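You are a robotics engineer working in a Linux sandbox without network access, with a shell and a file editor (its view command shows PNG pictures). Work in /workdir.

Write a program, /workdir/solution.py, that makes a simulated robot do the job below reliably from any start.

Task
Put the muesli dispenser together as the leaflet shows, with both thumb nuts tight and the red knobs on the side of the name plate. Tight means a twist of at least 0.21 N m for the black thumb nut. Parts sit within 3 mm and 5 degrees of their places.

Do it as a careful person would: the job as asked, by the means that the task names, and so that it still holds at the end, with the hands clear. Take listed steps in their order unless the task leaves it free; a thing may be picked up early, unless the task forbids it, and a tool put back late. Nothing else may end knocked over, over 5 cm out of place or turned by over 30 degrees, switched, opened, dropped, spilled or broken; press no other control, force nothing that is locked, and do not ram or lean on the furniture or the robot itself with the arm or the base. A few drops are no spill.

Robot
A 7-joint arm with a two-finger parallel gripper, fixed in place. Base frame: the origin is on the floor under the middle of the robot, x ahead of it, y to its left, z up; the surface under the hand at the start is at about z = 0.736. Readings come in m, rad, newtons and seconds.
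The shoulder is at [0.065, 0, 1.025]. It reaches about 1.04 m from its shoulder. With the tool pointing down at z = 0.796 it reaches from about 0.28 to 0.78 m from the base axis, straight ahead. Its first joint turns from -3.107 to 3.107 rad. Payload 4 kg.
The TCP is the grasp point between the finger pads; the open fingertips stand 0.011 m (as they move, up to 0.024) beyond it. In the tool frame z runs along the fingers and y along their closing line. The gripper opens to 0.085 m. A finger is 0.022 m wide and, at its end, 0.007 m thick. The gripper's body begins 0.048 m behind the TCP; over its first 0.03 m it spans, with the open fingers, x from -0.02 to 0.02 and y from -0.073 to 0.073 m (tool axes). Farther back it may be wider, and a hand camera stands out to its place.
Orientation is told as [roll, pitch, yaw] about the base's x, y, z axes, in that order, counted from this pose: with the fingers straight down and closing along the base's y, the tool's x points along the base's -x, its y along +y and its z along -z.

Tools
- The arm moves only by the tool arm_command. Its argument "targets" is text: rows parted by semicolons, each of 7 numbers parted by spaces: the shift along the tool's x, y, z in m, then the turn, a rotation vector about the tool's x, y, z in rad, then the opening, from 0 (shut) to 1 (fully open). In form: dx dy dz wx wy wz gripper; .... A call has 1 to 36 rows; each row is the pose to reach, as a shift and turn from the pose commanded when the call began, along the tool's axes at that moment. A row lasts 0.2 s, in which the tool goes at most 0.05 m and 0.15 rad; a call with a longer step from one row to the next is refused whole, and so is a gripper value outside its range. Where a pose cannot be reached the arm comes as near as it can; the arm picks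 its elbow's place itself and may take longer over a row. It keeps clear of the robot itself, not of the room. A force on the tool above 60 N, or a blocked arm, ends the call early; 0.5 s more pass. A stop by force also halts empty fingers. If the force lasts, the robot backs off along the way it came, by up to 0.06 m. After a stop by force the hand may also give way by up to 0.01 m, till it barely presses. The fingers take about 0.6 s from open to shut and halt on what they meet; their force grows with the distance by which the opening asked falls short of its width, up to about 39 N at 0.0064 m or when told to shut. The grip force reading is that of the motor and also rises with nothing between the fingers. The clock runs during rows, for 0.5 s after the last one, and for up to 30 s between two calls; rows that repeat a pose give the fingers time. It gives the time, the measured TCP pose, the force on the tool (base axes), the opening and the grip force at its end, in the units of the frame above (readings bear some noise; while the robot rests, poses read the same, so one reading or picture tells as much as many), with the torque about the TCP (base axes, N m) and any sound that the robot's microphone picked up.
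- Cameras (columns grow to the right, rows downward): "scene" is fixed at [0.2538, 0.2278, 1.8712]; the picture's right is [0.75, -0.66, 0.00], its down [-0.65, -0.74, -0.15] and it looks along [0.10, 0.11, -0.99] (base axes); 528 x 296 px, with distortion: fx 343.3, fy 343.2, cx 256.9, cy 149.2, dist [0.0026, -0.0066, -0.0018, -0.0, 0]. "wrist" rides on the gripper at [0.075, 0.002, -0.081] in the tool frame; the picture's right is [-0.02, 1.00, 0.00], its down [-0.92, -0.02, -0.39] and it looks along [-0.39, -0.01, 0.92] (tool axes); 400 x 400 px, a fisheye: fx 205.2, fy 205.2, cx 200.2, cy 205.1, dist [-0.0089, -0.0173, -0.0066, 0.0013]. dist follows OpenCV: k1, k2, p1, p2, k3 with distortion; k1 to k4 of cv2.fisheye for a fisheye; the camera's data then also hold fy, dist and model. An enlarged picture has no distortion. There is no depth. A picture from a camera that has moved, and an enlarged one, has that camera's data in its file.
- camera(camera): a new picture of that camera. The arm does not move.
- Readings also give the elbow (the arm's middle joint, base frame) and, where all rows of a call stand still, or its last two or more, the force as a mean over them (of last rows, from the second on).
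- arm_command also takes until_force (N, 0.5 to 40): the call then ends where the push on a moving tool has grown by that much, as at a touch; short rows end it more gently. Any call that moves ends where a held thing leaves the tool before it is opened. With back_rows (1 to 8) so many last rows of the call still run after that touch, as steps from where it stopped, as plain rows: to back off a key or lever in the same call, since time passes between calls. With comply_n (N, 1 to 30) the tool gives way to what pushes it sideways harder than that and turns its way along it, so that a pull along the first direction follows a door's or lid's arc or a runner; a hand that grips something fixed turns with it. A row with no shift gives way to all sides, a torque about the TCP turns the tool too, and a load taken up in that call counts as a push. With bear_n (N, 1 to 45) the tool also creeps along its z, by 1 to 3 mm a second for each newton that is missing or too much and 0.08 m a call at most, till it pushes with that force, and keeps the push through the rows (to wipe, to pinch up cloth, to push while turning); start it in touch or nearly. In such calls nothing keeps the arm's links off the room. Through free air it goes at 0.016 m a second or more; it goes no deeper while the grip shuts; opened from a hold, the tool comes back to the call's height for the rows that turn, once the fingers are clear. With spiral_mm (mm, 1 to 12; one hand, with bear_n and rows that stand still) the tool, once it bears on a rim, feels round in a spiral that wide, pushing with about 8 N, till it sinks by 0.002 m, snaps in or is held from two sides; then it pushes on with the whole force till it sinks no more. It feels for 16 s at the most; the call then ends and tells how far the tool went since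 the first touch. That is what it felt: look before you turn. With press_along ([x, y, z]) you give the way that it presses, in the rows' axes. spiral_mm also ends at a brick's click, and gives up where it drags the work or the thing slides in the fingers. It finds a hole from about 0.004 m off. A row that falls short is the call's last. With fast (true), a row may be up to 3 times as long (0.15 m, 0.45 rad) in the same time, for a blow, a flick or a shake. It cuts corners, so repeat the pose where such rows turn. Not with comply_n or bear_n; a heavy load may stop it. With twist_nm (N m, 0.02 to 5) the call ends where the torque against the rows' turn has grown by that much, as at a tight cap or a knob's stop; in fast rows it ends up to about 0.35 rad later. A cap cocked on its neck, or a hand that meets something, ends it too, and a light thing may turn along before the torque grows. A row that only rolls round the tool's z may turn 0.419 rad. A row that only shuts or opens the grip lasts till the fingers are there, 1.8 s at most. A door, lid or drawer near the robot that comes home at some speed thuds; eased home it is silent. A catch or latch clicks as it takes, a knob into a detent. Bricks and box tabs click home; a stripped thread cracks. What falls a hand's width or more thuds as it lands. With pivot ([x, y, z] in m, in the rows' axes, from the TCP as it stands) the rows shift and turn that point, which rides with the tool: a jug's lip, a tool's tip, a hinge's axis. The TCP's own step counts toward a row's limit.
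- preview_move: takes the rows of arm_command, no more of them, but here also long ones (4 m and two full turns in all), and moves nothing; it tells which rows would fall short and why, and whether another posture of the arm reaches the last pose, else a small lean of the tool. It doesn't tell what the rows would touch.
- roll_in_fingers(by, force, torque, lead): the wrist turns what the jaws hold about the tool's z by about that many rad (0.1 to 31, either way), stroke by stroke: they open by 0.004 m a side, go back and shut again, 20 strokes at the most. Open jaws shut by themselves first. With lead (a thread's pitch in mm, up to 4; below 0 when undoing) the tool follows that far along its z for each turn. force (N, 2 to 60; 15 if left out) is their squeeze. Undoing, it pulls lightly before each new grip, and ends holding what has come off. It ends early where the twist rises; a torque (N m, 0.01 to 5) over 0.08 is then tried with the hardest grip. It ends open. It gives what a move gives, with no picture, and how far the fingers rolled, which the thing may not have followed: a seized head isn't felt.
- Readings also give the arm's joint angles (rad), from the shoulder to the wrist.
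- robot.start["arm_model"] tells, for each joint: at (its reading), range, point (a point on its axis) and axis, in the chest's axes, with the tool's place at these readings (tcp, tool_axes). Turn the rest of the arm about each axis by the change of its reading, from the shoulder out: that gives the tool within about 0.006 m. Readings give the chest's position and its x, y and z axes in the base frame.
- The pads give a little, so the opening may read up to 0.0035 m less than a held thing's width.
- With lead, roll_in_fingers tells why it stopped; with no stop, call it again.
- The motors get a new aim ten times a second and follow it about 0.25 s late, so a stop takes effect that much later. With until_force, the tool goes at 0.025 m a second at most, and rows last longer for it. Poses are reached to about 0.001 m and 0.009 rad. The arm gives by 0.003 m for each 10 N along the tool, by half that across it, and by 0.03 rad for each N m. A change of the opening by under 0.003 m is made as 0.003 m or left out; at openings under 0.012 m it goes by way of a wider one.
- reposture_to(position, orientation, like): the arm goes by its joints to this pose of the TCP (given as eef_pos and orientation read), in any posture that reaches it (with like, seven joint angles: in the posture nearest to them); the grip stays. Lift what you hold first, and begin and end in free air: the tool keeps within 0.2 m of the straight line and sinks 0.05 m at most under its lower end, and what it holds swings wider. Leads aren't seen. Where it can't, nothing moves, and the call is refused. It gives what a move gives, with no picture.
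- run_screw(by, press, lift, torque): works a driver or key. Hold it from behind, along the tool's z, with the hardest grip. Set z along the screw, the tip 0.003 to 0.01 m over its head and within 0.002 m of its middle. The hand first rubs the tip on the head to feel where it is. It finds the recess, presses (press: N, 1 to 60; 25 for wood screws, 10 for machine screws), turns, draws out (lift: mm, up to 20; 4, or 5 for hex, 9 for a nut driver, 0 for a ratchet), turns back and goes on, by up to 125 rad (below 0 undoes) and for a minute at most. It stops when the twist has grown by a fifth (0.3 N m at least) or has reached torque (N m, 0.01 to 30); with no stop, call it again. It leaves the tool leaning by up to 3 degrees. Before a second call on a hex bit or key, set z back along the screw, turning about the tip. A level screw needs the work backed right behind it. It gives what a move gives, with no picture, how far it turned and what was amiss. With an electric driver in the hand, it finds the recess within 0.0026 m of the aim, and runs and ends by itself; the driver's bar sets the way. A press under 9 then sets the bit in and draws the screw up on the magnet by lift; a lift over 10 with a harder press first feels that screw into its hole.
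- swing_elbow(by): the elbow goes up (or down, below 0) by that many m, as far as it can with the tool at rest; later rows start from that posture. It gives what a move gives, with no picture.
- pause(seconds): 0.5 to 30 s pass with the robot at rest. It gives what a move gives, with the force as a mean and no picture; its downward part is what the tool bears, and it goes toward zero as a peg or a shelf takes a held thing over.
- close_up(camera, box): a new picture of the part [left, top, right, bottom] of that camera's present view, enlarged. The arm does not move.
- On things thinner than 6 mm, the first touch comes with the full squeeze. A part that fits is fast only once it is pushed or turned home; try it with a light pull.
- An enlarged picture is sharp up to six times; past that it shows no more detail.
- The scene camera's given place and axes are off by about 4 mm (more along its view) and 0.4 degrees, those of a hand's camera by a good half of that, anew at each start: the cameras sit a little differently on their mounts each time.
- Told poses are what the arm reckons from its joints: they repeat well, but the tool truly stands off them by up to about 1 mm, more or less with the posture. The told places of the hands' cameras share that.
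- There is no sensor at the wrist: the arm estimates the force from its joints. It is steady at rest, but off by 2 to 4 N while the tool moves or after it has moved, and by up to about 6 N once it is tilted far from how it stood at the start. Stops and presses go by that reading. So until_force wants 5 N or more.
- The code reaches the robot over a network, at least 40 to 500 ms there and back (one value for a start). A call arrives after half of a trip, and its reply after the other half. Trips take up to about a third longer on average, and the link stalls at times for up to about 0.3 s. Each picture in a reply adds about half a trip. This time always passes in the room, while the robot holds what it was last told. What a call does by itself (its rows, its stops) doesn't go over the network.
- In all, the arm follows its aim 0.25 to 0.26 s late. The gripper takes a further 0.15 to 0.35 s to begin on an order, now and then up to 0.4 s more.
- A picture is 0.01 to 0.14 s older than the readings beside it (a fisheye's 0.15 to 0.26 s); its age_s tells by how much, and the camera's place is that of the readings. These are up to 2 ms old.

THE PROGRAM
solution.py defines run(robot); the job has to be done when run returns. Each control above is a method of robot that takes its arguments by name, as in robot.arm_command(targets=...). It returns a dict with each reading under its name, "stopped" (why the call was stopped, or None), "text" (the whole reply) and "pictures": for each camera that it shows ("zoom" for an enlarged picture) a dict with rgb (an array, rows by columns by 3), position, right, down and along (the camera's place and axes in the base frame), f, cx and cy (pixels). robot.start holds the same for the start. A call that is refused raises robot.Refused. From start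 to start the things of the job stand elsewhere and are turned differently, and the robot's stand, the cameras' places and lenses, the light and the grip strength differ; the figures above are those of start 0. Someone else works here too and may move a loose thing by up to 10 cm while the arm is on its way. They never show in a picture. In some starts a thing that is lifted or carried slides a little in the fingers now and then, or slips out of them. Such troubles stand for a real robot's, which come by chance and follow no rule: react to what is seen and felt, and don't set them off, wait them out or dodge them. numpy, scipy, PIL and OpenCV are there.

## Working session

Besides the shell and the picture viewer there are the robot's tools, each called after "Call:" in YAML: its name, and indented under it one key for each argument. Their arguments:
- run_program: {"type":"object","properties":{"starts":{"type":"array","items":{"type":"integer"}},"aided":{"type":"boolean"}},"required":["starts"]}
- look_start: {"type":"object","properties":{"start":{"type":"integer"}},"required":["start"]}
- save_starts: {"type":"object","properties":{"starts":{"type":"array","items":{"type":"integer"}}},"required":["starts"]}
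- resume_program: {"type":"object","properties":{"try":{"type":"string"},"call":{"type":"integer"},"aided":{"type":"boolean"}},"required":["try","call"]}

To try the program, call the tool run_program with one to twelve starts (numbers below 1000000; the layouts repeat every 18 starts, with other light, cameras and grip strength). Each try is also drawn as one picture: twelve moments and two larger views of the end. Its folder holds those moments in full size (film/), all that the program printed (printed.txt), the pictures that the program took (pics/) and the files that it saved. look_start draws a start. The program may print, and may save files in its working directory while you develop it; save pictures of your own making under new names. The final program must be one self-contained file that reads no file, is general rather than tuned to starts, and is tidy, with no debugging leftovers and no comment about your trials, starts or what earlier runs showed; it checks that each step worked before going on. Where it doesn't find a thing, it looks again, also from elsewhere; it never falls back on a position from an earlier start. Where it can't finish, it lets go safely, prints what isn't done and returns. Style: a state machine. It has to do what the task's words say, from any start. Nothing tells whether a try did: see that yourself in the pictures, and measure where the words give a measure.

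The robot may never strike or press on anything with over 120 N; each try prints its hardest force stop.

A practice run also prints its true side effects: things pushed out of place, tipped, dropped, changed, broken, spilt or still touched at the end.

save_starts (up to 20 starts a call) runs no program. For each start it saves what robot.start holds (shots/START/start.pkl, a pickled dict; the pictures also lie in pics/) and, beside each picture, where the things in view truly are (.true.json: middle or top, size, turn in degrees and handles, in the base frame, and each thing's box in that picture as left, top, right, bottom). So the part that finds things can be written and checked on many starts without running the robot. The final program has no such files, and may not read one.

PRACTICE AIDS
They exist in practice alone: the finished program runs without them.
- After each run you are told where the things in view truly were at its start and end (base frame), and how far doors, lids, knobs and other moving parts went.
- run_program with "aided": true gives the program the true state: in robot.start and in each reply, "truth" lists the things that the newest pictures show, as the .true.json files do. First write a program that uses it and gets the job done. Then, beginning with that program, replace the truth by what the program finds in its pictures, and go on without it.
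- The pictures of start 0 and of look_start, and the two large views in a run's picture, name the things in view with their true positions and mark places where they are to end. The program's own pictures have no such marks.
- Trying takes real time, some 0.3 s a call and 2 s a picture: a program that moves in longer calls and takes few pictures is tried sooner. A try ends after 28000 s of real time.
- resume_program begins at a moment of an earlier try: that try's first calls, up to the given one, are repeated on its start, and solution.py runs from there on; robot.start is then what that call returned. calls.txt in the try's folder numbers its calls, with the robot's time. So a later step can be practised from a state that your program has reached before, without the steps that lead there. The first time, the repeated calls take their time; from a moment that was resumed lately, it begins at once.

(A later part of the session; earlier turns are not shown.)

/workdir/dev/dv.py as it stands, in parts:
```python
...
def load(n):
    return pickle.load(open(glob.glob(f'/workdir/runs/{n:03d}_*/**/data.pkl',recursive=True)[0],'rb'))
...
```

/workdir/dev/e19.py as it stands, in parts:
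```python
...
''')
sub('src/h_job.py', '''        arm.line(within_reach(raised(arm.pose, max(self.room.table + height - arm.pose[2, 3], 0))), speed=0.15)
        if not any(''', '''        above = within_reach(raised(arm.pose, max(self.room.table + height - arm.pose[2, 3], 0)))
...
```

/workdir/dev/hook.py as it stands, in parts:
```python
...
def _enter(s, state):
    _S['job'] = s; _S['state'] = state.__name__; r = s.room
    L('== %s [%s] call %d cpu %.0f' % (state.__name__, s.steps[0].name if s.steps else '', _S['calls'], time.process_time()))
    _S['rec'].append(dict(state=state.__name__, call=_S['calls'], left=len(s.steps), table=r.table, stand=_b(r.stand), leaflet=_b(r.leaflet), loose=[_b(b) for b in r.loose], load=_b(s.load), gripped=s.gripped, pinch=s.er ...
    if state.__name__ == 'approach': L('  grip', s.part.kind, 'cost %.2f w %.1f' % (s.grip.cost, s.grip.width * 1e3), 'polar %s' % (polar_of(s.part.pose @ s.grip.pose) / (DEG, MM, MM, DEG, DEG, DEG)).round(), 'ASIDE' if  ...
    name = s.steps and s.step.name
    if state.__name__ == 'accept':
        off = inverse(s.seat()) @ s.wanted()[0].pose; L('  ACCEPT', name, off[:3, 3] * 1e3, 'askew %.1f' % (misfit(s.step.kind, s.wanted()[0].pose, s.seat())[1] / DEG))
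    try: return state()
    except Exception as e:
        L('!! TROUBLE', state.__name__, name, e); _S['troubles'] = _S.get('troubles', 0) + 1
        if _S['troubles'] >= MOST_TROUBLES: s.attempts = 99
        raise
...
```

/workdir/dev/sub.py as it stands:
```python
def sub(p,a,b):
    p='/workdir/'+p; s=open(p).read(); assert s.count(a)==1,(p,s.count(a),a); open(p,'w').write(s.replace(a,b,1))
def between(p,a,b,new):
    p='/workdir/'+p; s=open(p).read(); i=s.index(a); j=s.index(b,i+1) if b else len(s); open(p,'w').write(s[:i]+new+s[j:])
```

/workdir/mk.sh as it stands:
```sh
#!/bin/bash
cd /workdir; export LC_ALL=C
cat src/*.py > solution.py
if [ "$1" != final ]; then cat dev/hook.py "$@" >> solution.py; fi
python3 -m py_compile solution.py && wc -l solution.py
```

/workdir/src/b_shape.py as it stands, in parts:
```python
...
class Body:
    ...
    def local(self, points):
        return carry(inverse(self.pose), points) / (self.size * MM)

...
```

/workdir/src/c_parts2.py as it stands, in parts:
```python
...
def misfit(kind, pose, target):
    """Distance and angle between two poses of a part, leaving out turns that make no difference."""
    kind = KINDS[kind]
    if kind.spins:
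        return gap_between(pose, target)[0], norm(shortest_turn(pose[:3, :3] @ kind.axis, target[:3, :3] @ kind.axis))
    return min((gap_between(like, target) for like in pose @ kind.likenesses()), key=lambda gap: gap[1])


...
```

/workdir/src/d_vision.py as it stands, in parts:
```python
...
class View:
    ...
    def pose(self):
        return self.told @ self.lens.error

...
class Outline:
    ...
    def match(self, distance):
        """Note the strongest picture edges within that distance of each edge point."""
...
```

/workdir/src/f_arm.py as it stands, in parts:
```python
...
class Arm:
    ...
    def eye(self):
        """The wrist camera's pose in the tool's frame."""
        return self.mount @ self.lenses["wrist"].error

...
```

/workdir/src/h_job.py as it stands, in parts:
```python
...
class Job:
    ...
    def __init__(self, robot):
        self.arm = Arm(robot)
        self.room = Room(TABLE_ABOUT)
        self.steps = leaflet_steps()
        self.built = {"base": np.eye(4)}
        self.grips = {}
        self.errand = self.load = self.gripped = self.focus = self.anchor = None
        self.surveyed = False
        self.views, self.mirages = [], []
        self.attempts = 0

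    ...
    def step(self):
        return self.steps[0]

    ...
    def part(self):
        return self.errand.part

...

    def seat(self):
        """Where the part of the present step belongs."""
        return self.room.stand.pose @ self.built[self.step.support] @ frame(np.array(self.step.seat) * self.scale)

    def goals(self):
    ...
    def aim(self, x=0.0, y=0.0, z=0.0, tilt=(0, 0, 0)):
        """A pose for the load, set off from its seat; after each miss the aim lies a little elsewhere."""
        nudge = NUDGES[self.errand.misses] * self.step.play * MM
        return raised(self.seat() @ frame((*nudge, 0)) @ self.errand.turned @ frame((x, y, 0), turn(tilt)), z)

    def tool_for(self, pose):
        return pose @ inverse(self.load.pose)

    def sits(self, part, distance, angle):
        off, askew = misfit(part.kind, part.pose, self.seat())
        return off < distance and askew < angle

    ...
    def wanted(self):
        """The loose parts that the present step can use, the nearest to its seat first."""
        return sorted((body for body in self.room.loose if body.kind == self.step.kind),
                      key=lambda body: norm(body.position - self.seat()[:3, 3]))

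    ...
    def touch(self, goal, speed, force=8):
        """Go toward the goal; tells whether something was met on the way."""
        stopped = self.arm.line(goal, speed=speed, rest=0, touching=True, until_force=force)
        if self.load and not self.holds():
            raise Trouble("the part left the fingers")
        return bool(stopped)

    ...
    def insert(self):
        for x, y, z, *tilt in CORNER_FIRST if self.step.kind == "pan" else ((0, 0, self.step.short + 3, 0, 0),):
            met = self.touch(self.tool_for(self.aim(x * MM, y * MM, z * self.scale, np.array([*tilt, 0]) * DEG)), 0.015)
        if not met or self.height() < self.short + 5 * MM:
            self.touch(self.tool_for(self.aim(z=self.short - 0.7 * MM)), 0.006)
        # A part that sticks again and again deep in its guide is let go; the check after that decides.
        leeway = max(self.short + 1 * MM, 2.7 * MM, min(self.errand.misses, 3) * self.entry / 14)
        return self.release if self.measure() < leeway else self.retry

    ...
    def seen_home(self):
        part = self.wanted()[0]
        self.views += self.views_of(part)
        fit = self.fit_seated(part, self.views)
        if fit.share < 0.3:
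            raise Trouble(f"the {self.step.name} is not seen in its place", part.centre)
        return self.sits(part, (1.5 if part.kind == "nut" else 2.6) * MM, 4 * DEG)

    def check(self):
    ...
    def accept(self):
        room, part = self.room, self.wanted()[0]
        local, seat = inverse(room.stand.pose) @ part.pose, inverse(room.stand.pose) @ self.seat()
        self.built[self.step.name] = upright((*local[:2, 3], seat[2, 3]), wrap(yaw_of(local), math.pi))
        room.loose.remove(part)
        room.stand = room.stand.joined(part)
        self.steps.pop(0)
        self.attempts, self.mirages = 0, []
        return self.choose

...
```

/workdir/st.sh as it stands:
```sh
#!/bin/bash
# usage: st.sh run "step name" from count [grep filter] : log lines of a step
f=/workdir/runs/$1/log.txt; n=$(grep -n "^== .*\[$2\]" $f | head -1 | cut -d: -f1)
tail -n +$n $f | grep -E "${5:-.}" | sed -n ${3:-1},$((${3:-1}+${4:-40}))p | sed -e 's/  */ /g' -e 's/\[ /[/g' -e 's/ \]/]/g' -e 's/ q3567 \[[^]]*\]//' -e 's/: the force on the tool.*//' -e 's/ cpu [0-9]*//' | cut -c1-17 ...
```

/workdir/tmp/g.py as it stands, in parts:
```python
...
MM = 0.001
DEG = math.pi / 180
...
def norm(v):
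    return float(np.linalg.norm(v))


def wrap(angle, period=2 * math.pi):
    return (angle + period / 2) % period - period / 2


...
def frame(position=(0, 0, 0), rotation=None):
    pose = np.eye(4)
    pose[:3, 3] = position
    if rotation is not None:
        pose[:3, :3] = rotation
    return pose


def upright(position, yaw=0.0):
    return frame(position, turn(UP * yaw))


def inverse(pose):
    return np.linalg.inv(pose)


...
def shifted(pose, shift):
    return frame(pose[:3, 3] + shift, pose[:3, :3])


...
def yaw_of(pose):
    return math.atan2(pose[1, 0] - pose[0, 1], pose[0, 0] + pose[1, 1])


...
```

```bash
cd /workdir && cat > dev/acc.py <<'EOF'
import re,glob,sys,numpy as np
sup={'grate':'pan','chute':'deck','wheel':'chute','hopper':'chute','lid':'hopper'}
for f in sorted(sum([glob.glob(f'/workdir/runs/{p}/log.txt') for p in sys.argv[1:]],[])):
    off={};tot={}
    for l in open(f):
        m=re.match(r'\s+ACCEPT (.*) \[(.*)\] askew (\S+)',l)
        if m:
            n=m.group(1);v=np.array(m.group(2).split(),float);k=n.split()[-1];off[n]=v
            s=sup.get(k); s=s if s in (None,'pan','deck') else n.split()[0]+' '+s
            tot[n]=v+(tot.get(s,np.zeros(3))*(1,1,0) if s else 0)
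    print(f.split('/')[-2],' '.join('%s %.1f/%.1f'%(n.split()[-1][:2],np.linalg.norm(off[n]),np.linalg.norm(tot[n])) for n in off))
EOF
python3 dev/acc.py '016*' '018*' '020*'; ./st.sh 020_start173 grate 1 80 | cut -c1-170 | tail -32
```

```text
016_start108 pa 0.8/0.8 gr 0.5/1.3 de 0.2/0.2 nu 0.4/0.4 nu 0.3/0.3 ch 0.4/0.5 ch 0.4/0.5 wh 0.8/1.1 wh 0.8/1.1 ho 0.5/0.9 ho 1.8/1.6 li 1.0/0.7 li 1.1/2.6
016_start109 pa 0.6/0.6 gr 1.6/1.1 de 0.1/0.1 nu 0.1/0.1 nu 0.4/0.4 ch 0.4/0.4 ch 0.6/0.5 wh 1.6/1.3 wh 0.2/0.4 ho 1.3/1.4 ho 0.6/0.7 li 0.7/2.0 li 0.6/1.3
016_start110 pa 1.1/1.1 gr 0.3/0.8 de 0.8/0.8 nu 0.3/0.3 nu 0.6/0.6 ch 0.7/1.3 ch 0.2/0.9 wh 1.2/2.1 wh 0.8/1.7 ho 1.4/2.4 ho 0.9/0.8 li 0.3/2.5 li 0.5/0.5
016_start111 pa 0.7/0.7 gr 0.3/0.6 de 0.5/0.5 nu 0.4/0.4 nu 0.3/0.3 ch 0.2/0.4 ch 0.6/0.9 wh 0.9/1.2 wh 0.7/1.6 ho 0.9/0.9 ho 1.0/0.2 li 0.5/0.5 li 1.9/1.8
016_start112 pa 0.7/0.7 gr 0.1/0.8 de 0.6/0.6 nu 0.3/0.3 nu 0.5/0.5 ch 0.5/0.9 ch 0.4/0.8 wh 0.6/0.4 wh 0.8/1.1 ho 1.5/2.2 ho 0.7/1.3 li 0.5/2.6 li 0.6/1.9
016_start114 pa 1.1/1.1 gr 1.0/0.3 de 0.5/0.5 nu 0.4/0.4 nu 0.7/0.7 ch 0.4/0.1 ch 0.6/0.4 wh 1.1/1.1 wh 0.4/0.2 ho 1.6/1.6 ho 0.4/0.8 li 0.6/2.1 li 0.8/1.5
016_start116 pa 0.9/0.9 gr 0.5/1.1 de 0.7/0.7 nu 0.7/0.7 nu 1.2/1.2 ch 0.3/0.6 ch 0.2/0.6 wh 0.7/0.2 wh 0.6/0.2 ho 2.0/2.3 ho 1.1/0.5 li 0.7/1.8 li 1.5/2.0
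016_start117 
018_start131 pa 0.8/0.8 gr 0.7/1.4 de 0.3/0.3 nu 0.1/0.1 nu 0.3/0.3 ch 0.4/0.2 ch 0.5/0.4 wh 0.9/0.6 wh 0.9/0.7 ho 1.5/1.5 ho 0.7/0.6 li 0.7/1.9 li 0.5/1.0
018_start133 pa 0.6/0.6 gr 1.5/1.5 de 0.7/0.7 nu 0.5/0.5 nu 0.4/0.4 ch 0.6/0.0 ch 0.3/0.9 wh 0.6/0.6 wh 0.7/1.1 ho 0.6/0.6 ho 0.6/0.3 li 0.5/0.6 li 0.6/0.5
018_start135 pa 0.3/0.3 gr 0.3/0.1 de 0.6/0.6 nu 0.4/0.4 nu 0.8/0.8 ch 0.6/1.1 ch 0.3/0.3 wh 1.0/1.1 wh 0.8/0.9 ho 0.6/0.9 ho 0.3/0.6 li 0.8/1.5 li 0.8/1.2
018_start136 pa 0.9/0.9 gr 0.0/0.8 de 0.5/0.5 nu 0.2/0.2 nu 0.4/0.4 ch 0.3/0.1 ch 0.6/0.9 wh 0.2/0.3 wh 1.8/1.7 ho 0.4/0.5 ho 0.9/0.2 li 0.7/0.8 li 0.6/0.8
018_start137 pa 1.6/1.6 gr 0.4/1.2 de 0.3/0.3 nu 0.9/0.9 nu 1.1/1.1 ch 0.3/0.5 ch 0.1/0.3 wh 1.5/1.8 wh 0.8/0.9 ho 1.6/1.2 ho 1.2/0.9 li 0.2/1.2 li 0.7/1.2
018_start138 pa 1.2/1.2 gr 0.2/1.3 de 0.4/0.4 nu 0.4/0.4 nu 0.4/0.4 ch 0.6/0.6 ch 0.6/0.7 wh 1.1/1.5
018_start139 pa 1.0/1.0 gr 0.8/0.8 de 0.4/0.4 nu 0.1/0.1 nu 0.5/0.5 ch 0.7/1.0 ch 0.6/0.8 wh 0.9/1.8 wh 0.7/0.3 ho 0.8/1.8 ho 0.4/1.1 li 0.5/2.2 li 1.1/0.8
018_start140 pa 0.7/0.7 gr 0.5/1.0 de 0.8/0.8 nu 0.1/0.1 nu 0.4/0.4 ch 0.6/1.0 ch 0.4/1.1 wh 0.8/1.5 wh 0.9/2.0 ho 0.8/1.8 ho 0.7/1.0 li 1.1/0.8 li 0.7/1.4
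018_start141 pa 0.7/0.7 gr 0.5/1.1 de 0.7/0.7 nu 0.6/0.6 nu 0.4/0.4 ch 0.2/0.5 ch 0.3/0.7 wh 0.9/1.0 wh 1.0/0.8 ho 0.2/0.6 ho 1.4/1.2 li 1.1/1.6 li 0.6/1.6
018_start142 pa 0.4/0.4 gr 0.5/0.3 de 0.6/0.6 nu 0.5/0.5 nu 0.5/0.5 ch 0.4/0.3 ch 0.4/0.7 wh 0.8/1.1 wh 0.5/0.3 ho 1.0/1.3 ho 0.9/0.3 li 0.2/1.2 li 0.4/0.4
018_start143 pa 1.2/1.2 gr 0.3/0.9 de 0.2/0.2 nu 0.5/0.5 nu 1.0/1.0 ch 0.2/0.4 ch 0.2/0.3 wh 0.5/0.3 wh 0.5/0.7 ho 1.6/1.5 ho 0.8/0.9 li 0.7/1.0 li 0.6/1.0
020_start162 
020_start163 pa 0.4/0.4 gr 0.5/0.2 de 0.8/0.8 nu 0.1/0.1 nu 0.3/0.3 ch 0.7/1.5 ch 0.2/0.9 wh 0.3/1.8 wh 0.4/0.5 ho 1.6/2.7 ho 1.6/1.1 li 0.5/3.1 li 0.4/1.6
020_start164 pa 0.3/0.3 gr 0.5/0.5 de 0.4/0.4 nu 0.3/0.3 nu 0.1/0.1 ch 0.7/1.0 ch 0.6/0.9 wh 0.6/1.5 wh 1.0/1.6 ho 0.7/1.0 ho 0.7/1.4 li 0.5/0.6 li 0.3/1.6
020_start165 pa 0.8/0.8 gr 0.5/0.3 de 0.6/0.6 nu 0.2/0.2 nu 0.2/0.2 ch 0.6/1.0 ch 0.2/0.6 wh 1.0/1.4 wh 0.8/0.8 ho 0.7/1.7 ho 0.6/1.3 li 0.6/1.9 li 2.1/2.0
020_start166 pa 0.3/0.3 gr 0.2/0.5 de 0.6/0.6 nu 0.4/0.4 nu 0.6/0.6 ch 0.4/0.6 ch 0.5/0.8 wh 1.1/1.5 wh 0.8/1.5 ho 1.5/1.0 ho 0.6/0.6 li 0.4/1.3 li 1.0/1.5
020_start168 pa 0.5/0.5 gr 0.6/0.4 de 0.4/0.4 nu 0.2/0.2 nu 0.3/0.3 ch 0.3/0.6 ch 0.1/0.4 wh 0.4/0.7 wh 1.2/1.0 ho 0.9/1.2 ho 0.5/0.9 li 0.3/1.0 li 0.4/0.8
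020_start169 pa 0.7/0.7 gr 0.5/0.9 de 0.5/0.5 nu 0.3/0.3 nu 0.3/0.3 ch 0.2/0.5 ch 0.2/0.7 wh 0.7/1.2 wh 0.8/1.1 ho 1.1/1.0 ho 0.5/1.0 li 0.8/0.9 li 0.3/0.8
020_start170 pa 1.0/1.0 gr 0.9/1.9 de 0.4/0.4 nu 0.2/0.2 nu 0.9/0.9 ch 0.3/0.1 ch 0.5/0.1 wh 0.8/0.7 wh 1.0/0.9 ho 0.4/0.4 ho 0.9/0.9 li 0.4/0.4 li 0.8/1.4
020_start173 pa 1.1/1.1 gr 1.9/2.9 de 0.1/0.1 nu 0.3/0.3 nu 0.4/0.4 ch 0.4/0.4 ch 0.6/0.6 wh 0.9/1.0 wh 1.0/1.2 ho 0.5/0.7 ho 0.5/1.0 li 0.2/0.8 li 0.5/1.2
020_start174 pa 0.8/0.8 gr 0.9/1.6 de 0.7/0.7 nu 0.4/0.4 nu 0.3/0.3 ch 0.7/1.4 ch 0.1/0.7 wh 0.7/1.7 wh 2.1/2.1 ho 1.2/1.8 ho 1.1/1.6 li 0.6/1.3 li 0.8/2.0
020_start177 pa 0.7/0.7 gr 0.1/0.5 de 0.1/0.1 nu 0.3/0.3 nu 0.5/0.5 ch 0.4/0.4 ch 0.5/0.5 wh 1.4/1.3 wh 0.9/0.9 ho 1.1/0.9 ho 1.4/1.0 li 1.4/2.3 li 0.6/1.4
020_start178 pa 0.5/0.5 gr 0.7/0.9 de 0.2/0.2 nu 1.2/1.2 nu 1.1/1.1 ch 0.8/0.8 ch 0.4/0.5 wh 1.5/1.5 wh 0.9/1.0 ho 0.6/0.5 ho 0.5/0.4 li 0.1/0.4 li 0.8/1.0
 c127 t250 arm_ [461.4 38.3 903.3] F [-2. 0. 2.] Tz 0.10 w81.5 g0 
 fit_part28 deck 0.75/391 moved [-0.5 -0.2 0.1] [0. -0. -0.1] true [-0.2 0.1 0.1] tilt 0/0.0 yaw -0.6 
 c131 t255 arm_ [459.7 39.4 813.1] F [-1. 1. 1.] Tz 0.17 w81.5 g0 
 fit_part29 deck 0.77/780 moved [0.1 0. 0.] [0. -0. -0.] true [-0.2 0.1 0.1] tilt 0/0.0 yaw -0.6 
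== grasp [deck] call 134
 c135 t261 arm_ 10 [460.5 38.5 753.6] F [-1. -1. 2.] Tz 0.13 w81.5 g0 
 c136 t264 arm_ [460.6 38.4 753.9] F [-1. -2. 0.] Tz 0.08 w64.1 g32 
== lift [deck] call 136
 c137 t266 arm_ [460.6 39. 814.] F [-1. -0. -4.] Tz 0.00 w64.1 g32 
 fit_load30 deck 0.86/297 moved [-0.2 0.2 0.3] [0.2 -0.1 -0.2] true [-0.8 -0.5 0.4] tilt 0/0.2 yaw -0.6 
== bring [deck] call 140
 c141 t272 arm_ [573.9 110.7 920.9] F [-2. -2. -2.] Tz 0.21 w64.1 g32 
== align [deck] call 141
 fit_load31 deck 0.86/299 moved [-0.2 0.3 0.2] [0. -0.1 -0.2] true [-0.4 -0.2 0.4] tilt 0/0.1 yaw -0.1 
 fit_stand32 base 0.90/839 moved [-0.4 0.1 0.2] [-0. -0. -0.] true [-1. -0.3 0.8] tilt 0/0.0 yaw -0.1 
 OFF [0.6 -1. 45.7] [-0. -0.1 -0.] 
 c145 t277 arm_ [574.8 112.4 895.7] F [-1. -2. -1.] Tz 0.05 w64.1 g32 
 fit_load33 deck 0.84/301 moved [-0.2 0.4 0.3] [0.3 -0.1 -0.2] true [-0.4 -0.6 0.5] tilt 0/0.3 yaw -0.2 
 fit_stand34 base 0.88/716 moved [-0.1 0.2 0.2] [-0. -0. 0.] true [-0.8 -0.5 0.8] tilt 0/0.0 yaw -0.1 
 OFF [-0.6 0.6 20.7] [0.3 -0.1 -0.] 
 c149 t281 arm_ [574.7 111.1 895.9] F [-1. -1. -1.] Tz 0.13 w64.1 g31 
 fit_load35 deck 0.86/299 moved [-0.2 0.4 0.2] [0.3 -0.1 -0.2] true [-0.9 0.2 0.4] tilt 1/0.3 yaw -0.1 
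 fit_stand36 base 0.89/719 moved [-0.4 -0.1 0.1] [-0. -0. 0.] true [-1.2 -0.4 0.7] tilt 0/0.0 yaw -0.1 
 OFF [0.5 -0.2 20.7] [-0.3 -0. 0.] 
== insert [deck] call 152
 c153 t286 arm_ 8 [574.6 111.3 878.] F [-1. -1. -0.] Tz 0.17 w64.1 g32 
 c154 t287 arm_ 8 [574.6 112. 875.1] F [2. 0. 1.] Tz 0.06 w64.1 g32 
 fit_load37 deck 0.85/288 moved [-0.2 0.4 0.3] [0.3 -0.1 -0.1] true [0.1 -0. 0.8] tilt 0/0.2 yaw 0.0 
 fit_stand38 base 0.86/760 moved [-0.4 0. 0.] [-0. -0. -0.] true [-1.1 -0.3 0.6] tilt 0/0.0 yaw -0.1 
 OFF [-0.2 0.1 0.2] [0.2 0. 0.2] 
== release [deck] call 157
 c158 t292 arm_ [574.4 111.8 874.] F [1. -0. -1.] Tz 0.13 w81.2 g0 
```

```bash
cd /workdir && cat > dev/tru.py <<'EOF'
import glob,sys,pickle,numpy as np
np.set_printoptions(precision=1,suppress=True,linewidth=250)
for f in sorted(sum([glob.glob(f'/workdir/runs/{p}/rec.pkl') for p in sys.argv[1:]],[])):
    d=pickle.load(open(f,'rb')); T=d['truth']; r=d['rec'][-1]
    if r['left']: continue
    P=r['stand'][1]; s=r['stand'][2]; loc=lambda c:(np.array(c)-P[:3,3])@P[:3,:3]*1e3
    def last(k,x):
        for n,t in T[k][::-1]:
            l=loc(t['centre'])
            if abs(l[0]-x*s)<10 and abs(l[1])<25: return l,t
    a,b=last('nut',-135)[0],last('nut',135)[0]; m=(a+b)/2; ex=(b-a)/np.linalg.norm(b-a); ey=np.array([-ex[1],ex[0],0])
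    out=[]
    for k,xs in (('pan',[0]),('grate',[0]),('deck',[0]),('chute',[-58,58]),('wheel',[-58,58]),('hopper',[-58,58]),('lid',[-58,58])):
        for x in xs:
            l,t=last(k,x); v=np.array([(l-m)@ex-x*s,(l-m)@ey+(14.5*s if k=='wheel' else 0)])
            out.append('%s %.1f%s'%(k[:2],np.linalg.norm(v),'t%d'%t['tilt'] if k in('hopper','chute','lid') and t['tilt'] else ''))
    print(f.split('/')[-2][4:],' '.join(out))
EOF
python3 dev/tru.py '016*' '018*' '020*'
```

```text
start108 pa 1.5 gr 1.8 de 0.5 ch 1.2 ch 1.2 wh 1.5 wh 1.4 ho 1.2 ho 2.5 li 0.9 li 1.7
start109 pa 0.5 gr 1.1 de 0.5 ch 0.5 ch 1.2 wh 1.7 wh 0.9 ho 1.0 ho 1.8 li 2.0 li 1.2
start110 pa 0.7 gr 1.6 de 0.7 ch 1.0 ch 0.5 wh 2.7 wh 1.6 ho 2.0 ho 0.5 li 2.0 li 1.2
start111 pa 1.6 gr 0.7 de 0.7 ch 0.5 ch 0.7 wh 0.4 wh 1.4 ho 1.4 ho 0.9 li 0.5 li 0.8
start112 pa 0.5 gr 1.1 de 0.5 ch 1.2 ch 1.1 wh 1.3 wh 3.2 ho 2.1 ho 1.1 li 2.1 li 1.1
start114 pa 1.0 gr 1.0 de 1.0 ch 0.7 ch 0.7 wh 1.3 wh 1.6 ho 1.8 ho 1.4 li 2.7 li 1.4
start116 pa 0.5 gr 1.5 de 2.1 ch 1.9 ch 1.3 wh 1.1 wh 0.3 ho 1.7 ho 0.5 li 1.7 li 0.9
start131 pa 1.1 gr 1.8 de 0.5 ch 0.6 ch 0.5 wh 1.3 wh 1.2 ho 2.6 ho 1.4 li 2.6 li 1.3
start133 pa 0.5 gr 1.1 de 0.5 ch 0.3 ch 1.7 wh 0.1 wh 0.6 ho 1.2 ho 0.7 li 1.2 li 1.1
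start135 pa 0.7 gr 0.7 de 0.7 ch 1.6 ch 0.9 wh 1.5 wh 1.2 ho 0.8 ho 0.6 li 0.8 li 0.6
start136 pa 0.0 gr 1.0 de 1.0 ch 1.1 ch 0.4 wh 0.2 wh 0.7 ho 0.7 ho 0.4 li 0.7 li 1.3
start137 pa 0.7 gr 1.6 de 0.7 ch 0.7 ch 0.5 wh 2.7 wh 1.5 ho 1.4 ho 0.9 li 1.9 li 0.8
start139 pa 0.0 gr 1.4 de 1.0 ch 1.3 ch 1.5 wh 1.9 wh 1.4 ho 2.1 ho 1.5 li 2.1 li 0.9
start140 pa 0.5 gr 1.5 de 0.5 ch 1.0 ch 1.0 wh 1.6 wh 2.4 ho 1.5 ho 0.8 li 2.0 li 1.3
start141 pa 0.0 gr 2.0 de 0.0 ch 1.4 ch 0.4 wh 0.5 wh 1.2 ho 1.4 ho 1.6 li 2.0 li 3.0
start142 pa 0.0 gr 0.0 de 0.0 ch 0.5 ch 0.5 wh 1.0 wh 1.5 ho 1.1 ho 0.5 li 1.1 li 0.5
start143 pa 0.7 gr 0.7 de 0.7 ch 0.8 ch 0.7 wh 1.3 wh 1.2 ho 1.7 ho 0.7 li 2.2 li 1.6
start163 pa 0.5 gr 0.5 de 1.1 ch 1.0 ch 1.3 wh 0.9 wh 0.8 ho 2.3 ho 1.6 li 3.1 li 1.6
start164 pa 0.7 gr 0.7 de 0.7 ch 1.5 ch 0.4 wh 2.5 wh 1.4 ho 0.7 ho 1.5 li 1.5 li 1.5
start165 pa 0.5 gr 1.1 de 0.5 ch 0.3 ch 0.7 wh 1.9 wh 1.4 ho 1.3 ho 1.7 li 2.5 li 1.7
start166 pa 0.7 gr 0.7 de 0.7 ch 0.9 ch 0.2 wh 1.5 wh 1.4 ho 0.2 ho 0.2 li 0.9 li 0.9
start168 pa 0.5 gr 0.5 de 0.5 ch 0.7 ch 0.3 wh 0.9 wh 1.5 ho 1.2 ho 1.3 li 1.2 li 1.3
start169 pa 0.0 gr 1.0 de 0.0 ch 0.5 ch 0.7 wh 1.0 wh 0.8 ho 1.5 ho 0.9 li 0.7 li 0.8
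start170 pa 1.0 gr 2.2 de 0.0 ch 0.3 ch 0.3 wh 0.8 wh 1.8 ho 0.3 ho 1.4 li 1.1 li 0.8
start173 pa 0.7 gr 2.5 de 0.7 ch 0.6 ch 0.5 wh 1.1 wh 2.0 ho 0.6 ho 1.6 li 0.6 li 1.6
start174 pa 1.5 gr 1.8 de 0.5 ch 1.0 ch 0.3 wh 2.3 wh 1.4 ho 2.0 ho 2.1 li 2.0 li 2.2
start177 pa 1.1 gr 0.5 de 1.1 ch 1.2 ch 1.1 wh 0.8 wh 0.7 ho 0.2 ho 1.4 li 1.1 li 2.1
start178 pa 0.7 gr 0.7 de 1.6 ch 1.8 ch 1.9 wh 1.2 wh 2.2 ho 0.4 ho 0.9 li 1.2 li 2.2
```

```bash
cd /workdir && ./st.sh 020_start173 grate 1 45 | cut -c1-170 | tail -32;  ./st.sh 020_start163 "left hopper" 1 60 | cut -c1-170 | tail -45
```

```text
 fit_load17 grate 0.86/679 moved [0.2 0.7 -1.9] [0.2 -0.6 0.4] true [-1.4 -1.2 -0.6] tilt 1/0.7 yaw 0.4 
== bring [grate] call 103
## NEWPLACE grate [576. 113. 807.] yaw -62.0 tilt 0 call 104
 c104 t219 arm_ [528. 179.9 831.5] F [2. -1. 1.] Tz 0.18 w2.9 g27 
== align [grate] call 104
 fit_load18 grate 0.86/676 moved [0.2 1.6 -2.] [-0.2 -0.7 0.9] true [-2.2 -1.3 -0.5] tilt 0/0.7 yaw 0.5 
 fit_stand19 base 0.88/259 moved [-0.2 -0.3 -1.] [-0. 0. -0.] true [-1.3 -0.6 -0.4] tilt 0/0.0 yaw -0.2 
 OFF [0.5 -1.8 42.8] [-0.7 0.1 0.8] 
 c108 t223 arm_ [528.2 179. 806.3] F [1. -2. -1.] Tz 0.35 w2.9 g27 
 fit_load20 grate 0.89/683 moved [0.5 0.3 -1.4] [0.1 -0.9 0.2] true [-0.6 -1.4 0.3] tilt 0/0.4 yaw -0.3 
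 fit_stand21 base 0.84/381 moved [1.5 -0.3 -0.3] [-0. 0. -0.1] true [-0.6 -2.1 0.3] tilt 0/0.0 yaw -0.2 
 OFF [1.5 -0.8 17.] [0.3 -0.4 -1.] 
 c112 t227 arm_ [526.8 177.2 805.5] F [0. -2. -1.] Tz 0.38 w2.9 g26 
 fit_load22 grate 0.89/683 moved [0.4 0.2 -1.4] [-0. -0.7 0.1] true [-0.6 -0.5 -0.6] tilt 0/0.3 yaw -0.4 
 fit_stand23 base 0.79/406 moved [1.4 -0.5 -0.3] [-0. 0. -0.1] true [-0.7 -2.1 0.3] tilt 0/0.0 yaw -0.2 
 OFF [0.3 -0.4 17.] [0.2 0.2 -0.] 
== insert [grate] call 115
 c116 t232 arm_ 8 [526.3 176.3 791.9] F [-1. -2. 0.] Tz 0.32 w2.9 g27 
 c117 t234 arm_ 8 [526.6 176.3 789.2] F [2. -2. 2.] Tz 0.22 w2.9 g27 
 fit_load24 grate 0.90/687 moved [0.3 0.1 -1.6] [-0. -0.4 0.1] true [-0.9 -1.5 -0.3] tilt 0/0.4 yaw -0.4 
 fit_stand25 base 0.78/446 moved [0.2 -0.3 -0.4] [-0. 0. -0.1] true [-1.1 -1. 0.2] tilt 0/0.0 yaw -0.2 
 OFF [-1.6 0.5 0.5] [-0.1 0.4 -0.] 
== release [grate] call 120
 c121 t238 arm_ [526.2 176.2 788.5] F [1. -2. 1.] Tz 0.20 w14.8 g0 
 c122 t241 arm_ [525.4 176.1 838.2] F [2. -2. 0.] Tz 0.29 w14.8 g0 
== check [grate] call 122
 fit_stand26 base 0.78/451 moved [-0.1 -0.5 -0.5] [-0. 0. -0.1] true [-1.4 -0.8 0.1] tilt 0/0.0 yaw -0.2 
 fit_seated27 grate 0.90/712 moved [-1.8 0.6 0.1] [-0. 0.2 0.] true [-0.2 -1.5 -0.7] tilt 0/0.2 yaw -0.3 
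== accept [grate] call 125
 ACCEPT grate [1.8 -0.6 0.1] askew 0.2
== choose [deck] call 125
== plan [deck] call 125
## NEWPLACE hopper [554. 284. 1041.] yaw -134.0 tilt 0 call 593
 c593 t1210 arm_ [529.6 324.6 1106.6] F [-2. -2. -2.] Tz 0.13 w4.0 g35 
== align [left hopper] call 593
 fit_load140 hopper 0.89/663 moved [-0.1 1. -0.1] [0.1 -0.1 -0.1] true [-0.9 0.3 0.3] tilt 0/0.2 yaw -1.1 
 fit_stand141 base 0.63/2075 moved [0.1 0.1 -0.1] [-0. -0. -0.1] true [-0.3 -0.1 1.4] tilt 0/0.0 yaw -0.3 
 OFF [-1.7 -1.3 38.6] [0. -0.2 -0.2] 
 c597 t1215 arm_ [530.5 327.6 1081.8] F [-0. -2. -3.] Tz 0.20 w4.0 g35 
 fit_load142 hopper 0.87/664 moved [-0. 1. -0.1] [0.1 -0.1 0.] true [-1. 0.1 0.7] tilt 0/0.2 yaw -1.0 
 fit_stand143 base 0.67/1769 moved [-0.1 -0. -0.] [-0. -0. -0.1] true [-0.3 -0.3 1.4] tilt 0/0.0 yaw -0.2 
 OFF [0.7 0.7 14.] [0. -0.2 -0.2] 
 c601 t1220 arm_ [530.5 326.7 1081.5] F [0. -1. -2.] Tz 0.18 w4.0 g35 
 fit_load144 hopper 0.89/656 moved [0. 0.9 -0.2] [0.1 -0.1 -0.] true [-0.3 0.3 0.2] tilt 0/0.4 yaw -0.6 
 fit_stand145 base 0.67/1743 moved [-0.1 0. -0.] [-0. -0. -0.] true [-0.4 -0.3 1.4] tilt 0/0.0 yaw -0.2 
 OFF [-0.8 0.1 13.5] [-0. 0.4 0.3] 
== insert [left hopper] call 604
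 c605 t1225 arm_ 8 [531. 327. 1071.1] F [-0. -1. -2.] Tz 0.05 w4.0 g36 
 c606 t1227 arm_ 8 [530.9 327.1 1067.5] F [0. 0. -1.] Tz 0.10 w4.0 g36 
 fit_load146 hopper 0.90/655 moved [0.1 1. -0.1] [0.1 -0.1 0.] true [-0.8 0.4 0.6] tilt 0/0.2 yaw -1.0 
 fit_stand147 base 0.67/1619 moved [-0.2 0. 0.] [-0. -0. -0.] true [-0.4 -0.3 1.4] tilt 0/0.0 yaw -0.2 
 OFF [0.2 -0.3 -0.1] [-0.2 0. -0.2] 
== release [left hopper] call 609
 c610 t1232 arm_ [530.9 327. 1067.6] F [0. -0. -1.] Tz 0.11 w20.8 g0 
 c611 t1234 arm_ [530.8 327. 1117.2] F [0. 2. -1.] Tz 0.11 w20.8 g0 
== check [left hopper] call 611
 fit_stand148 base 0.70/1477 moved [-0.1 -0.3 -0.] [-0. 0. -0.1] true [-0.2 -0.5 1.4] tilt 0/0.0 yaw -0.2 
 fit_seated149 hopper 0.85/1012 moved [1.3 0.9 -0.1] [-0. 0. 4.1] true [-0.2 0.6 1.6] tilt 0/0.0 yaw 3.1 
== accept [left hopper] call 614
 ACCEPT left hopper [1.3 0.9 -0.1] askew 0.0
== choose [right hopper] call 614
== plan [right hopper] call 614
== approach [right hopper] call 614
 grip hopper cost 0.00 w 2.9 polar [13. 816. 882. 1. -30. 2.] 
 c615 t1242 arm_ [854.5 186.9 1033.5] F [-1. -1. -2.] Tz 0.15 w20.8 g0 
 c616 t1244 arm_ [854.4 186.9 1033.3] F [-1. -1. -2.] Tz 0.14 w20.8 g0 
 fit_part150 hopper 0.80/732 moved [-0.4 -0.3 -0.] [0. -0. 0.1] true [-1.2 -0.3 1.] tilt 0/0.0 yaw -6.0 
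 c620 t1247 arm_ [853.8 185.4 941.9] F [-1. -0. -1.] Tz 0.15 w20.8 g0 
 fit_part151 hopper 0.77/1332 moved [0.2 -0.1 -0.] [0. -0. 0.5] true [-1. -0.3 1.] tilt 0/0.0 yaw -5.4 
== grasp [right hopper] call 623
 c624 t1251 arm_ 10 [853.8 186.4 881.5] F [-2. 1. -0.] Tz 0.12 w20.8 g0 
## NEWPLACE hopper [873. 143. 814.] yaw 91.0 tilt 2 call 625
 c625 t1253 arm_ [853.8 186.7 882.7] F [-2. 2. 1.] Tz -0.01 w5.3 g37 
== lift [right hopper] call 625
 c626 t1255 arm_ [853.8 187. 942.8] F [-1. -0. -3.] Tz 0.37 w5.3 g37 
 fit_load152 hopper 0.55/506 moved [-0.6 -4.3 -0.6] [-2.3 -1.6 -1.1] true [0.8 -1.1 -1.2] tilt 2/2.6 yaw -1.5 
== bring [right hopper] call 629
```

```bash
cd /workdir && cat > dev/rel.py <<'EOF'
import glob,sys,pickle,numpy as np,collections
np.set_printoptions(precision=1,suppress=True,linewidth=250)
D=collections.defaultdict(list)
for f in sorted(sum([glob.glob(f'/workdir/runs/{p}/rec.pkl') for p in sys.argv[1:]],[])):
    R=pickle.load(open(f,'rb'))['rec']
    for i,r in enumerate(R[:-2]):
        if r['state']=='check' and R[i-1]['state']=='release':
            n=R[i+1] if R[i+1]['state']=='accept' else R[i+2]
            if n['state']!='accept': continue
            k,A,_=r['loose'][-1]; B=n['loose'][-1][1]
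            a=np.linalg.inv(r['stand'][1])@A; b=np.linalg.inv(n['stand'][1])@B
            tool=np.linalg.inv(R[i-1]['load'][1])
            D[k].append(np.r_[(np.linalg.inv(A)@B)[:3,3]*1e3,(np.linalg.inv(a)@b)[:3,3]*1e3,tool[:3,2],tool[:3,0]])
for k,v in D.items():
    v=np.array(v); print(k,len(v),'mean',v.mean(0)[:6],'sd',v.std(0)[:6])
    if k in('hopper',): print(v)
EOF
python3 dev/rel.py '016*' '018*' '020*'
```

```text
pan 29 mean [-0.   0.1 -2.1 -0.1 -0.1 -1.9] sd [0.5 0.8 2.7 0.4 0.8 2.7]
grate 29 mean [ 0.  -0.  -0.5  0.1 -0.2 -0.5] sd [0.3 0.4 0.5 0.3 0.5 0.5]
deck 29 mean [ 0.  -0.  -0.1  0.  -0.  -0. ] sd [0.2 0.2 0.3 0.4 0.1 0.2]
chute 58 mean [-0.   0.1 -0.1  0.   0.  -0.1] sd [0.3 0.4 0.3 0.3 0.3 0.2]
wheel 57 mean [-0.2  0.  -0.5 -0.3  0.  -0.6] sd [0.5 0.5 0.9 0.5 0.5 0.9]
hopper 56 mean [-0.1  0.5  0.4 -0.1  0.5  0.4] sd [0.8 0.6 0.4 0.7 0.6 0.3]
[[ 0.5 -0.1  0.7  0.5  0.5  0.6 -0.  -0.  -1.   1.  -0.  -0. ]
 [-0.4  2.1  0.1 -0.5  2.2  0.2 -0.5  0.1 -0.9 -0.9  0.   0.5]
 [ 0.5  0.5  0.4  0.4  0.5  0.4 -0.  -0.  -1.   1.  -0.  -0. ]
 [-0.1  0.2  0.7 -0.1  0.   0.7  0.2  0.  -1.   1.   0.   0.2]
 [-0.   0.2  0.3  0.   0.2  0.2  0.  -0.  -1.  -1.   0.  -0. ]
 [-0.1  0.2  0.7 -0.3  0.4  0.6  0.  -0.  -1.  -1.   0.  -0. ]
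 [-0.5 -0.3  1.  -0.1 -0.   0.9  0.3  0.  -1.   1.   0.   0.3]
 [ 0.3 -0.1  0.   0.2 -0.4  0.2 -0.3 -0.  -0.9 -0.9  0.   0.3]
 [-0.5  0.7  0.6 -0.7  0.8  0.6 -0.  -0.  -1.  -1.  -0.   0. ]
 [-3.8  2.1  0.5 -3.7  2.3  0.4 -0.5  0.  -0.9 -0.9  0.   0.5]
 [ 0.2  1.1 -0.   0.2  0.9 -0.  -0.  -0.  -1.   1.  -0.  -0. ]
 [-0.2  0.9  0.4 -0.3  0.7  0.3  0.  -0.  -1.  -1.  -0.  -0. ]
 [ 0.6  1.9  0.7  0.7  2.3  0.7 -0.   0.  -1.   1.   0.  -0. ]
 [-1.9  1.4  0.2 -2.2  2.   0.3 -0.5  0.  -0.9 -0.9  0.   0.5]
 [-0.7 -0.1  1.2 -0.9 -0.3  1.2  0.  -0.  -1.  -1.   0.  -0. ]
 [ 0.5  0.5  0.1  0.1  0.3  0.2  0.1  0.  -1.  -1.   0.  -0.1]
 [-0.5 -0.   0.3 -0.4  0.2  0.3  0.  -0.  -1.  -1.   0.  -0. ]
 [-0.7 -0.4  0.8 -0.6 -0.1  0.8  0.3  0.  -0.9  0.9 -0.   0.3]
 [ 0.   0.5  0.4  0.3  0.6  0.4  0.2  0.  -1.   1.  -0.   0.2]
 [-0.2  1.4  0.5 -0.3  1.   0.5 -0.2  0.  -1.  -1.   0.   0.2]
 [-0.6  0.2  0.2 -0.2  0.3  0.2  0.3  0.  -0.9  0.9  0.   0.3]
 [ 0.   1.4 -1.   0.3  0.7 -0.5 -0.3  0.  -0.9 -0.9  0.   0.3]
 [ 0.   0.5  0.2 -0.   0.3  0.2  0.  -0.  -1.  -1.   0.  -0. ]
 [ 1.3  1.3  0.5  1.2  1.   0.3  0.   0.  -1.  -1.  -0.  -0. ]
 [ 0.1  0.6  0.4 -0.   0.7  0.3 -0.  -0.  -1.   1.   0.  -0. ]
 [-0.   0.5  0.7 -0.   0.4  0.7 -0.3  0.  -0.9 -0.9  0.   0.3]
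 [-0.7  0.8  0.5 -0.3  0.1  0.4 -0.3  0.  -0.9 -0.9  0.   0.3]
 [ 0.7  0.2  0.1  0.2  0.4 -0.1 -0.5  0.  -0.9 -0.9  0.   0.5]
 [ 0.2  0.1  0.1  0.2  0.2  0.1  0.2  0.  -1.   1.  -0.   0.2]
 [-0.5  0.2  0.3 -0.1  0.1  0.4 -0.3  0.  -0.9 -0.9  0.   0.3]
 [-0.   0.1  0.6  0.3  0.2  0.5 -0.  -0.  -1.   1.  -0.  -0. ]
 [ 0.5  1.1 -0.   0.7  0.9 -0.  -0.2  0.  -1.  -1.   0.   0.2]
 [-0.2  0.1  0.6 -0.4  0.   0.6  0.  -0.  -1.  -1.   0.  -0. ]
 [-0.3  0.8  0.6 -0.4  0.6  0.6 -0.  -0.  -1.  -1.   0.   0. ]
 [ 1.2  0.9 -0.   1.1  1.2  0.  -0.  -0.  -1.   1.  -0.  -0. ]
 [-0.6  1.2  0.6 -0.1  1.2  0.6  0.5  0.  -0.9  0.9  0.   0.5]
 [-0.5  0.5  0.5 -0.4  0.4  0.4  0.  -0.  -1.  -1.   0.  -0. ]
 [ 0.1 -0.2  1.   0.  -0.1  0.8  0.  -0.  -1.  -1.   0.  -0. ]
 [ 0.1  0.2  0.5  0.2 -0.   0.5  0.3  0.  -0.9  0.9  0.   0.3]
 [ 0.2 -0.4  0.   0.4 -0.2  0.  -0.3  0.  -0.9 -0.9  0.   0.3]
 [-0.3  0.6  0.1 -0.8  1.   0.1  0.  -0.  -1.  -1.   0.  -0. ]
 [ 0.4  0.5  0.9  0.3  0.8  0.9 -0.5  0.  -0.9 -0.9  0.   0.5]
 [ 0.6  0.1  0.5  0.7  0.2  0.5 -0.  -0.  -1.   1.   0.  -0. ]
 [-0.1  0.   0.7 -0.1  0.2  0.6 -0.5  0.1 -0.9 -0.9  0.   0.5]
 [-0.1  0.3  0.9 -0.2  0.6  0.9  0.   0.  -1.  -1.   0.  -0. ]
 [ 0.1  0.1 -0.1 -0.   0.2 -0.1  0.4  0.  -0.9  0.9  0.   0.4]
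 [ 0.3  0.3  0.3  0.2  0.7  0.3 -0.   0.  -1.   1.   0.  -0. ]
 [-0.5  0.3 -0.3 -0.5  0.6 -0.3 -0.4  0.  -0.9 -0.9  0.   0.4]
 [-0.2  0.7  0.2 -0.3  0.2  0.2  0.  -0.  -1.  -1.   0.  -0. ]
 [ 0.6  0.4  0.3  0.2  0.4  0.2  0.  -0.  -1.  -1.  -0.  -0. ]
 [-0.6  0.2  1.1 -0.6  0.3  1.2  0.  -0.  -1.  -1.   0.  -0. ]
 [-0.5  0.6  0.8 -0.   0.4  0.9 -0.2  0.  -1.  -1.   0.   0.2]
 [ 0.7  0.5  0.6  0.4  0.4  0.6  0.2  0.  -1.   1.   0.   0.2]
 [ 1.7  0.1 -0.   1.6  0.5  0.1 -0.3  0.  -0.9 -0.9  0.   0.3]
 [ 0.6  0.4 -0.   0.4  0.4  0.  -0.  -0.  -1.   1.   0.  -0. ]
 [-0.3  0.4  0.6  0.   0.2  0.6 -0.2  0.  -1.  -1.   0.   0.2]]
lid 56 mean [ 0.  -0.   0.4 -0.  -0.   0.4] sd [0.4 0.2 0.3 0.8 0.3 0.3]
```

```bash
cd /workdir && cat > dev/e20.py <<'EOF'
from sub import *
J='src/h_job.py'
sub(J, '''        self.built = {"base": np.eye(4)}
''', '''        self.built, self.drawn = {"base": np.eye(4)}, {"base": np.eye(4)}
''')
sub(J, '''    def seat(self):
        """Where the part of the present step belongs."""
        return self.room.stand.pose @ self.built[self.step.support] @ frame(np.array(self.step.seat) * self.scale)
''', '''    def seat(self, as_drawn=False):
        """Where the part of the present step belongs: on its support as that was built, or as the leaflet draws it."""
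        support = (self.drawn if as_drawn else self.built)[self.step.support]
        return self.room.stand.pose @ support @ frame(np.array(self.step.seat) * self.scale)

    def drift(self, pose):
        """How far a pose lies aside of the drawn seat."""
        return (pose[:3, 3] - self.seat(as_drawn=True)[:3, 3]) * (1, 1, 0)
''')
sub(J, '''            self.touch(self.tool_for(self.aim(z=self.short - 0.7 * MM)), 0.006)
''', '''            # The play is used to make up for the drift of the parts below.
            back = -np.clip(self.drift(self.seat()), -0.8 * MM, 0.8 * MM)
            self.touch(self.tool_for(shifted(self.aim(z=self.short - 0.7 * MM), back)), 0.006)
''')
sub(J, '''        return self.sits(part, (1.5 if part.kind == "nut" else 2.6) * MM, 4 * DEG)
''', '''        centred = norm(self.drift(part.pose)) < (2.3 + 0.2 * self.attempts) * MM
        return centred and self.sits(part, (1.5 if part.kind == "nut" else 2.6) * MM, 4 * DEG)
''')
sub(J, '''        local, seat = inverse(room.stand.pose) @ part.pose, inverse(room.stand.pose) @ self.seat()
        self.built[self.step.name] = upright((*local[:2, 3], seat[2, 3]), wrap(yaw_of(local), math.pi))
''', '''        local, drawn = inverse(room.stand.pose) @ np.array([part.pose, self.seat(as_drawn=True)])
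        self.built[self.step.name] = upright((*local[:2, 3], drawn[2, 3]), wrap(yaw_of(local), math.pi))
        self.drawn[self.step.name] = drawn
''')
sub('dev/hook.py', "built=dict(s.built),", "built=dict(s.built), drawn=dict(s.drawn),")
sub('dev/hook.py', "'askew %.1f' % (misfit(s.step.kind, s.wanted()[0].pose, s.seat())[1] / DEG))", "'askew %.1f' % (misfit(s.step.kind, s.wanted()[0].pose, s.seat())[1] / DEG), 'drift %.1f' % (norm(s.drift(s.wanted()[0].pose)) / MM))")
EOF
(cd dev && python3 e20.py) && ./mk.sh; cat dev/drop.py; grep -n "built" dev/*.py | grep -v "^dev/e[0-9]" | cut -c1-200
```

```text
2413 solution.py

# development only: lets parts fall on purpose to exercise the recovery, and skips steps that fail
MOST_CALLS, MOST_TROUBLES, THREAD_TURN, MOST_ATTEMPTS = 1400, 99, 1.0, 9
DROP = dict(pan=0.4, grate=0.4, deck=0.4, nut=0.5, chute=0.6, wheel=0.6, hopper=0.8, lid=0.7)
_D = dict(done=set(), rng=None)
_travel = Job.travel
def _tr(s, goal):
    if _S['state'] == 'bring' and s.step.name not in _D['done']:
        _D['done'].add(s.step.name); rng = _D['rng'] = _D['rng'] or np.random.default_rng(int(s.room.table * 1e7))
        if rng.random() < DROP.get(s.step.kind, 0):
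            share = 0 if rng.random() < 0.4 else rng.uniform(0.2, 0.85)
            rows = [p for leg in s.room.route(s.arm.pose, goal, s.arm.opening, s.load) if max(gap_between(leg[0], leg[-1])) > 1e-4 for p in paced(leg, 0.7)]
            s.arm.follow(rows[:int(share * len(rows))]); h = s.held()
            L('## DROP', s.step.name, 'share %.2f height %.0f at' % (share, (h.bottom - s.room.table) * 1e3), h.centre * 1e3)
            s.arm.grip(s.grip.width + 0.012); s.arm.grip(0); raise Trouble('test drop')
    _travel(s, goal)
Job.travel = _tr
_seen_home = Job.seen_home
Job.seen_home = lambda s: s.step.kind == 'nut' or _seen_home(s)
_finish = Job.finish
def finish(s):
    if not s.steps or s.step.kind == 'deck' or not s.grips: return _finish(s)
    L('## SKIP', s.step.name); s.empty_hand(); gone = [s.step.name]
    for st in s.steps:
        if st.support in gone: gone.append(st.name)
    s.steps = [st for st in s.steps if st.name not in gone]
    for b in sorted(s.room.loose, key=lambda b: s.room.rests(b) and lean_of(b.pose) < 0.1):
        if sum(o.kind == b.kind for o in s.room.loose) > sum(st.kind == b.kind for st in s.steps):
            s.room.loose.remove(b); _D.setdefault('left', []).append(b)
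    s.attempts, s.focus = 0, None
    return s.choose
Job.finish = finish
_bodies = Room.bodies
Room.bodies = lambda s, but=None: _bodies(s, but) + _D.get('left', [])
dev/cand.py:13:        j.built=r['built']; j.focus=r['focus']; j.mirages=[]
dev/cand.py:15:            if s.name in j.built: room.stand=room.stand.joined(Body(s.kind,SHAPES[s.kind],room.stand.pose@j.built[s.name],room.stand.size))
dev/cand2.py:23:                if s.name in r['built']: st=st.joined(Body(s.kind,SHAPES[s.kind],st.pose@r['built'][s.name],st.size))
dev/det.py:3:    R=Rec(nm); r=R.at('find_parts'); j=Job.__new__(Job); j.room=Room(r['table']); j.views=R.views('survey'); j.focus=None; j.steps=leaflet_steps(); j.built={'base':np.eye(4)}; j.mirages=[
dev/hook.py:89:    _S['rec'].append(dict(state=state.__name__, call=_S['calls'], left=len(s.steps), table=r.table, stand=_b(r.stand), leaflet=_b(r.leaflet), loose=[_b(b) for b in r.loose], load=_b(s.l
dev/ih.py:4:    for n,p in r['built'].items():
dev/pl.py:21:    room=layout(n); built={'base':np.eye(4)}; out=[]; t0=time.time(); sc=room.stand.size*MM
dev/pl.py:23:        built[st.name]=built[st.support]@frame(np.array(st.seat)*sc); seat=room.stand.pose@built[st.name]
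dev/rp.py:6:    j.built=r['built']; j.steps=steps[-left:]; j.mirages=[]; j.focus=r['focus']; j.attempts=0; j.anchor=room.stand.pose
dev/rp.py:8:        if s.name in j.built: room.stand=room.stand.joined(Body(s.kind,SHAPES[s.kind],room.stand.pose@j.built[s.name],room.stand.size))
dev/t1.py:5:    if st.name in r['built']: stand=stand.joined(Body(st.kind,SHAPES[st.kind],stand.pose@r['built'][st.name],stand.size))
dev/t2.py:3:    room=layout(n); built={'base':np.eye(4)}; sc=room.stand.size*MM
dev/t2.py:6:        built[st.name]=built[st.support]@frame(np.array(st.seat)*sc); seat=room.stand.pose@built[st.name]
```

```bash
cd /workdir && sed -i "s/j.built=r\['built'\];/j.built=r['built']; j.drawn=r.get('drawn',r['built']);/" dev/rp.py && ./mk.sh dev/drop.py
```

```text
2447 solution.py
```

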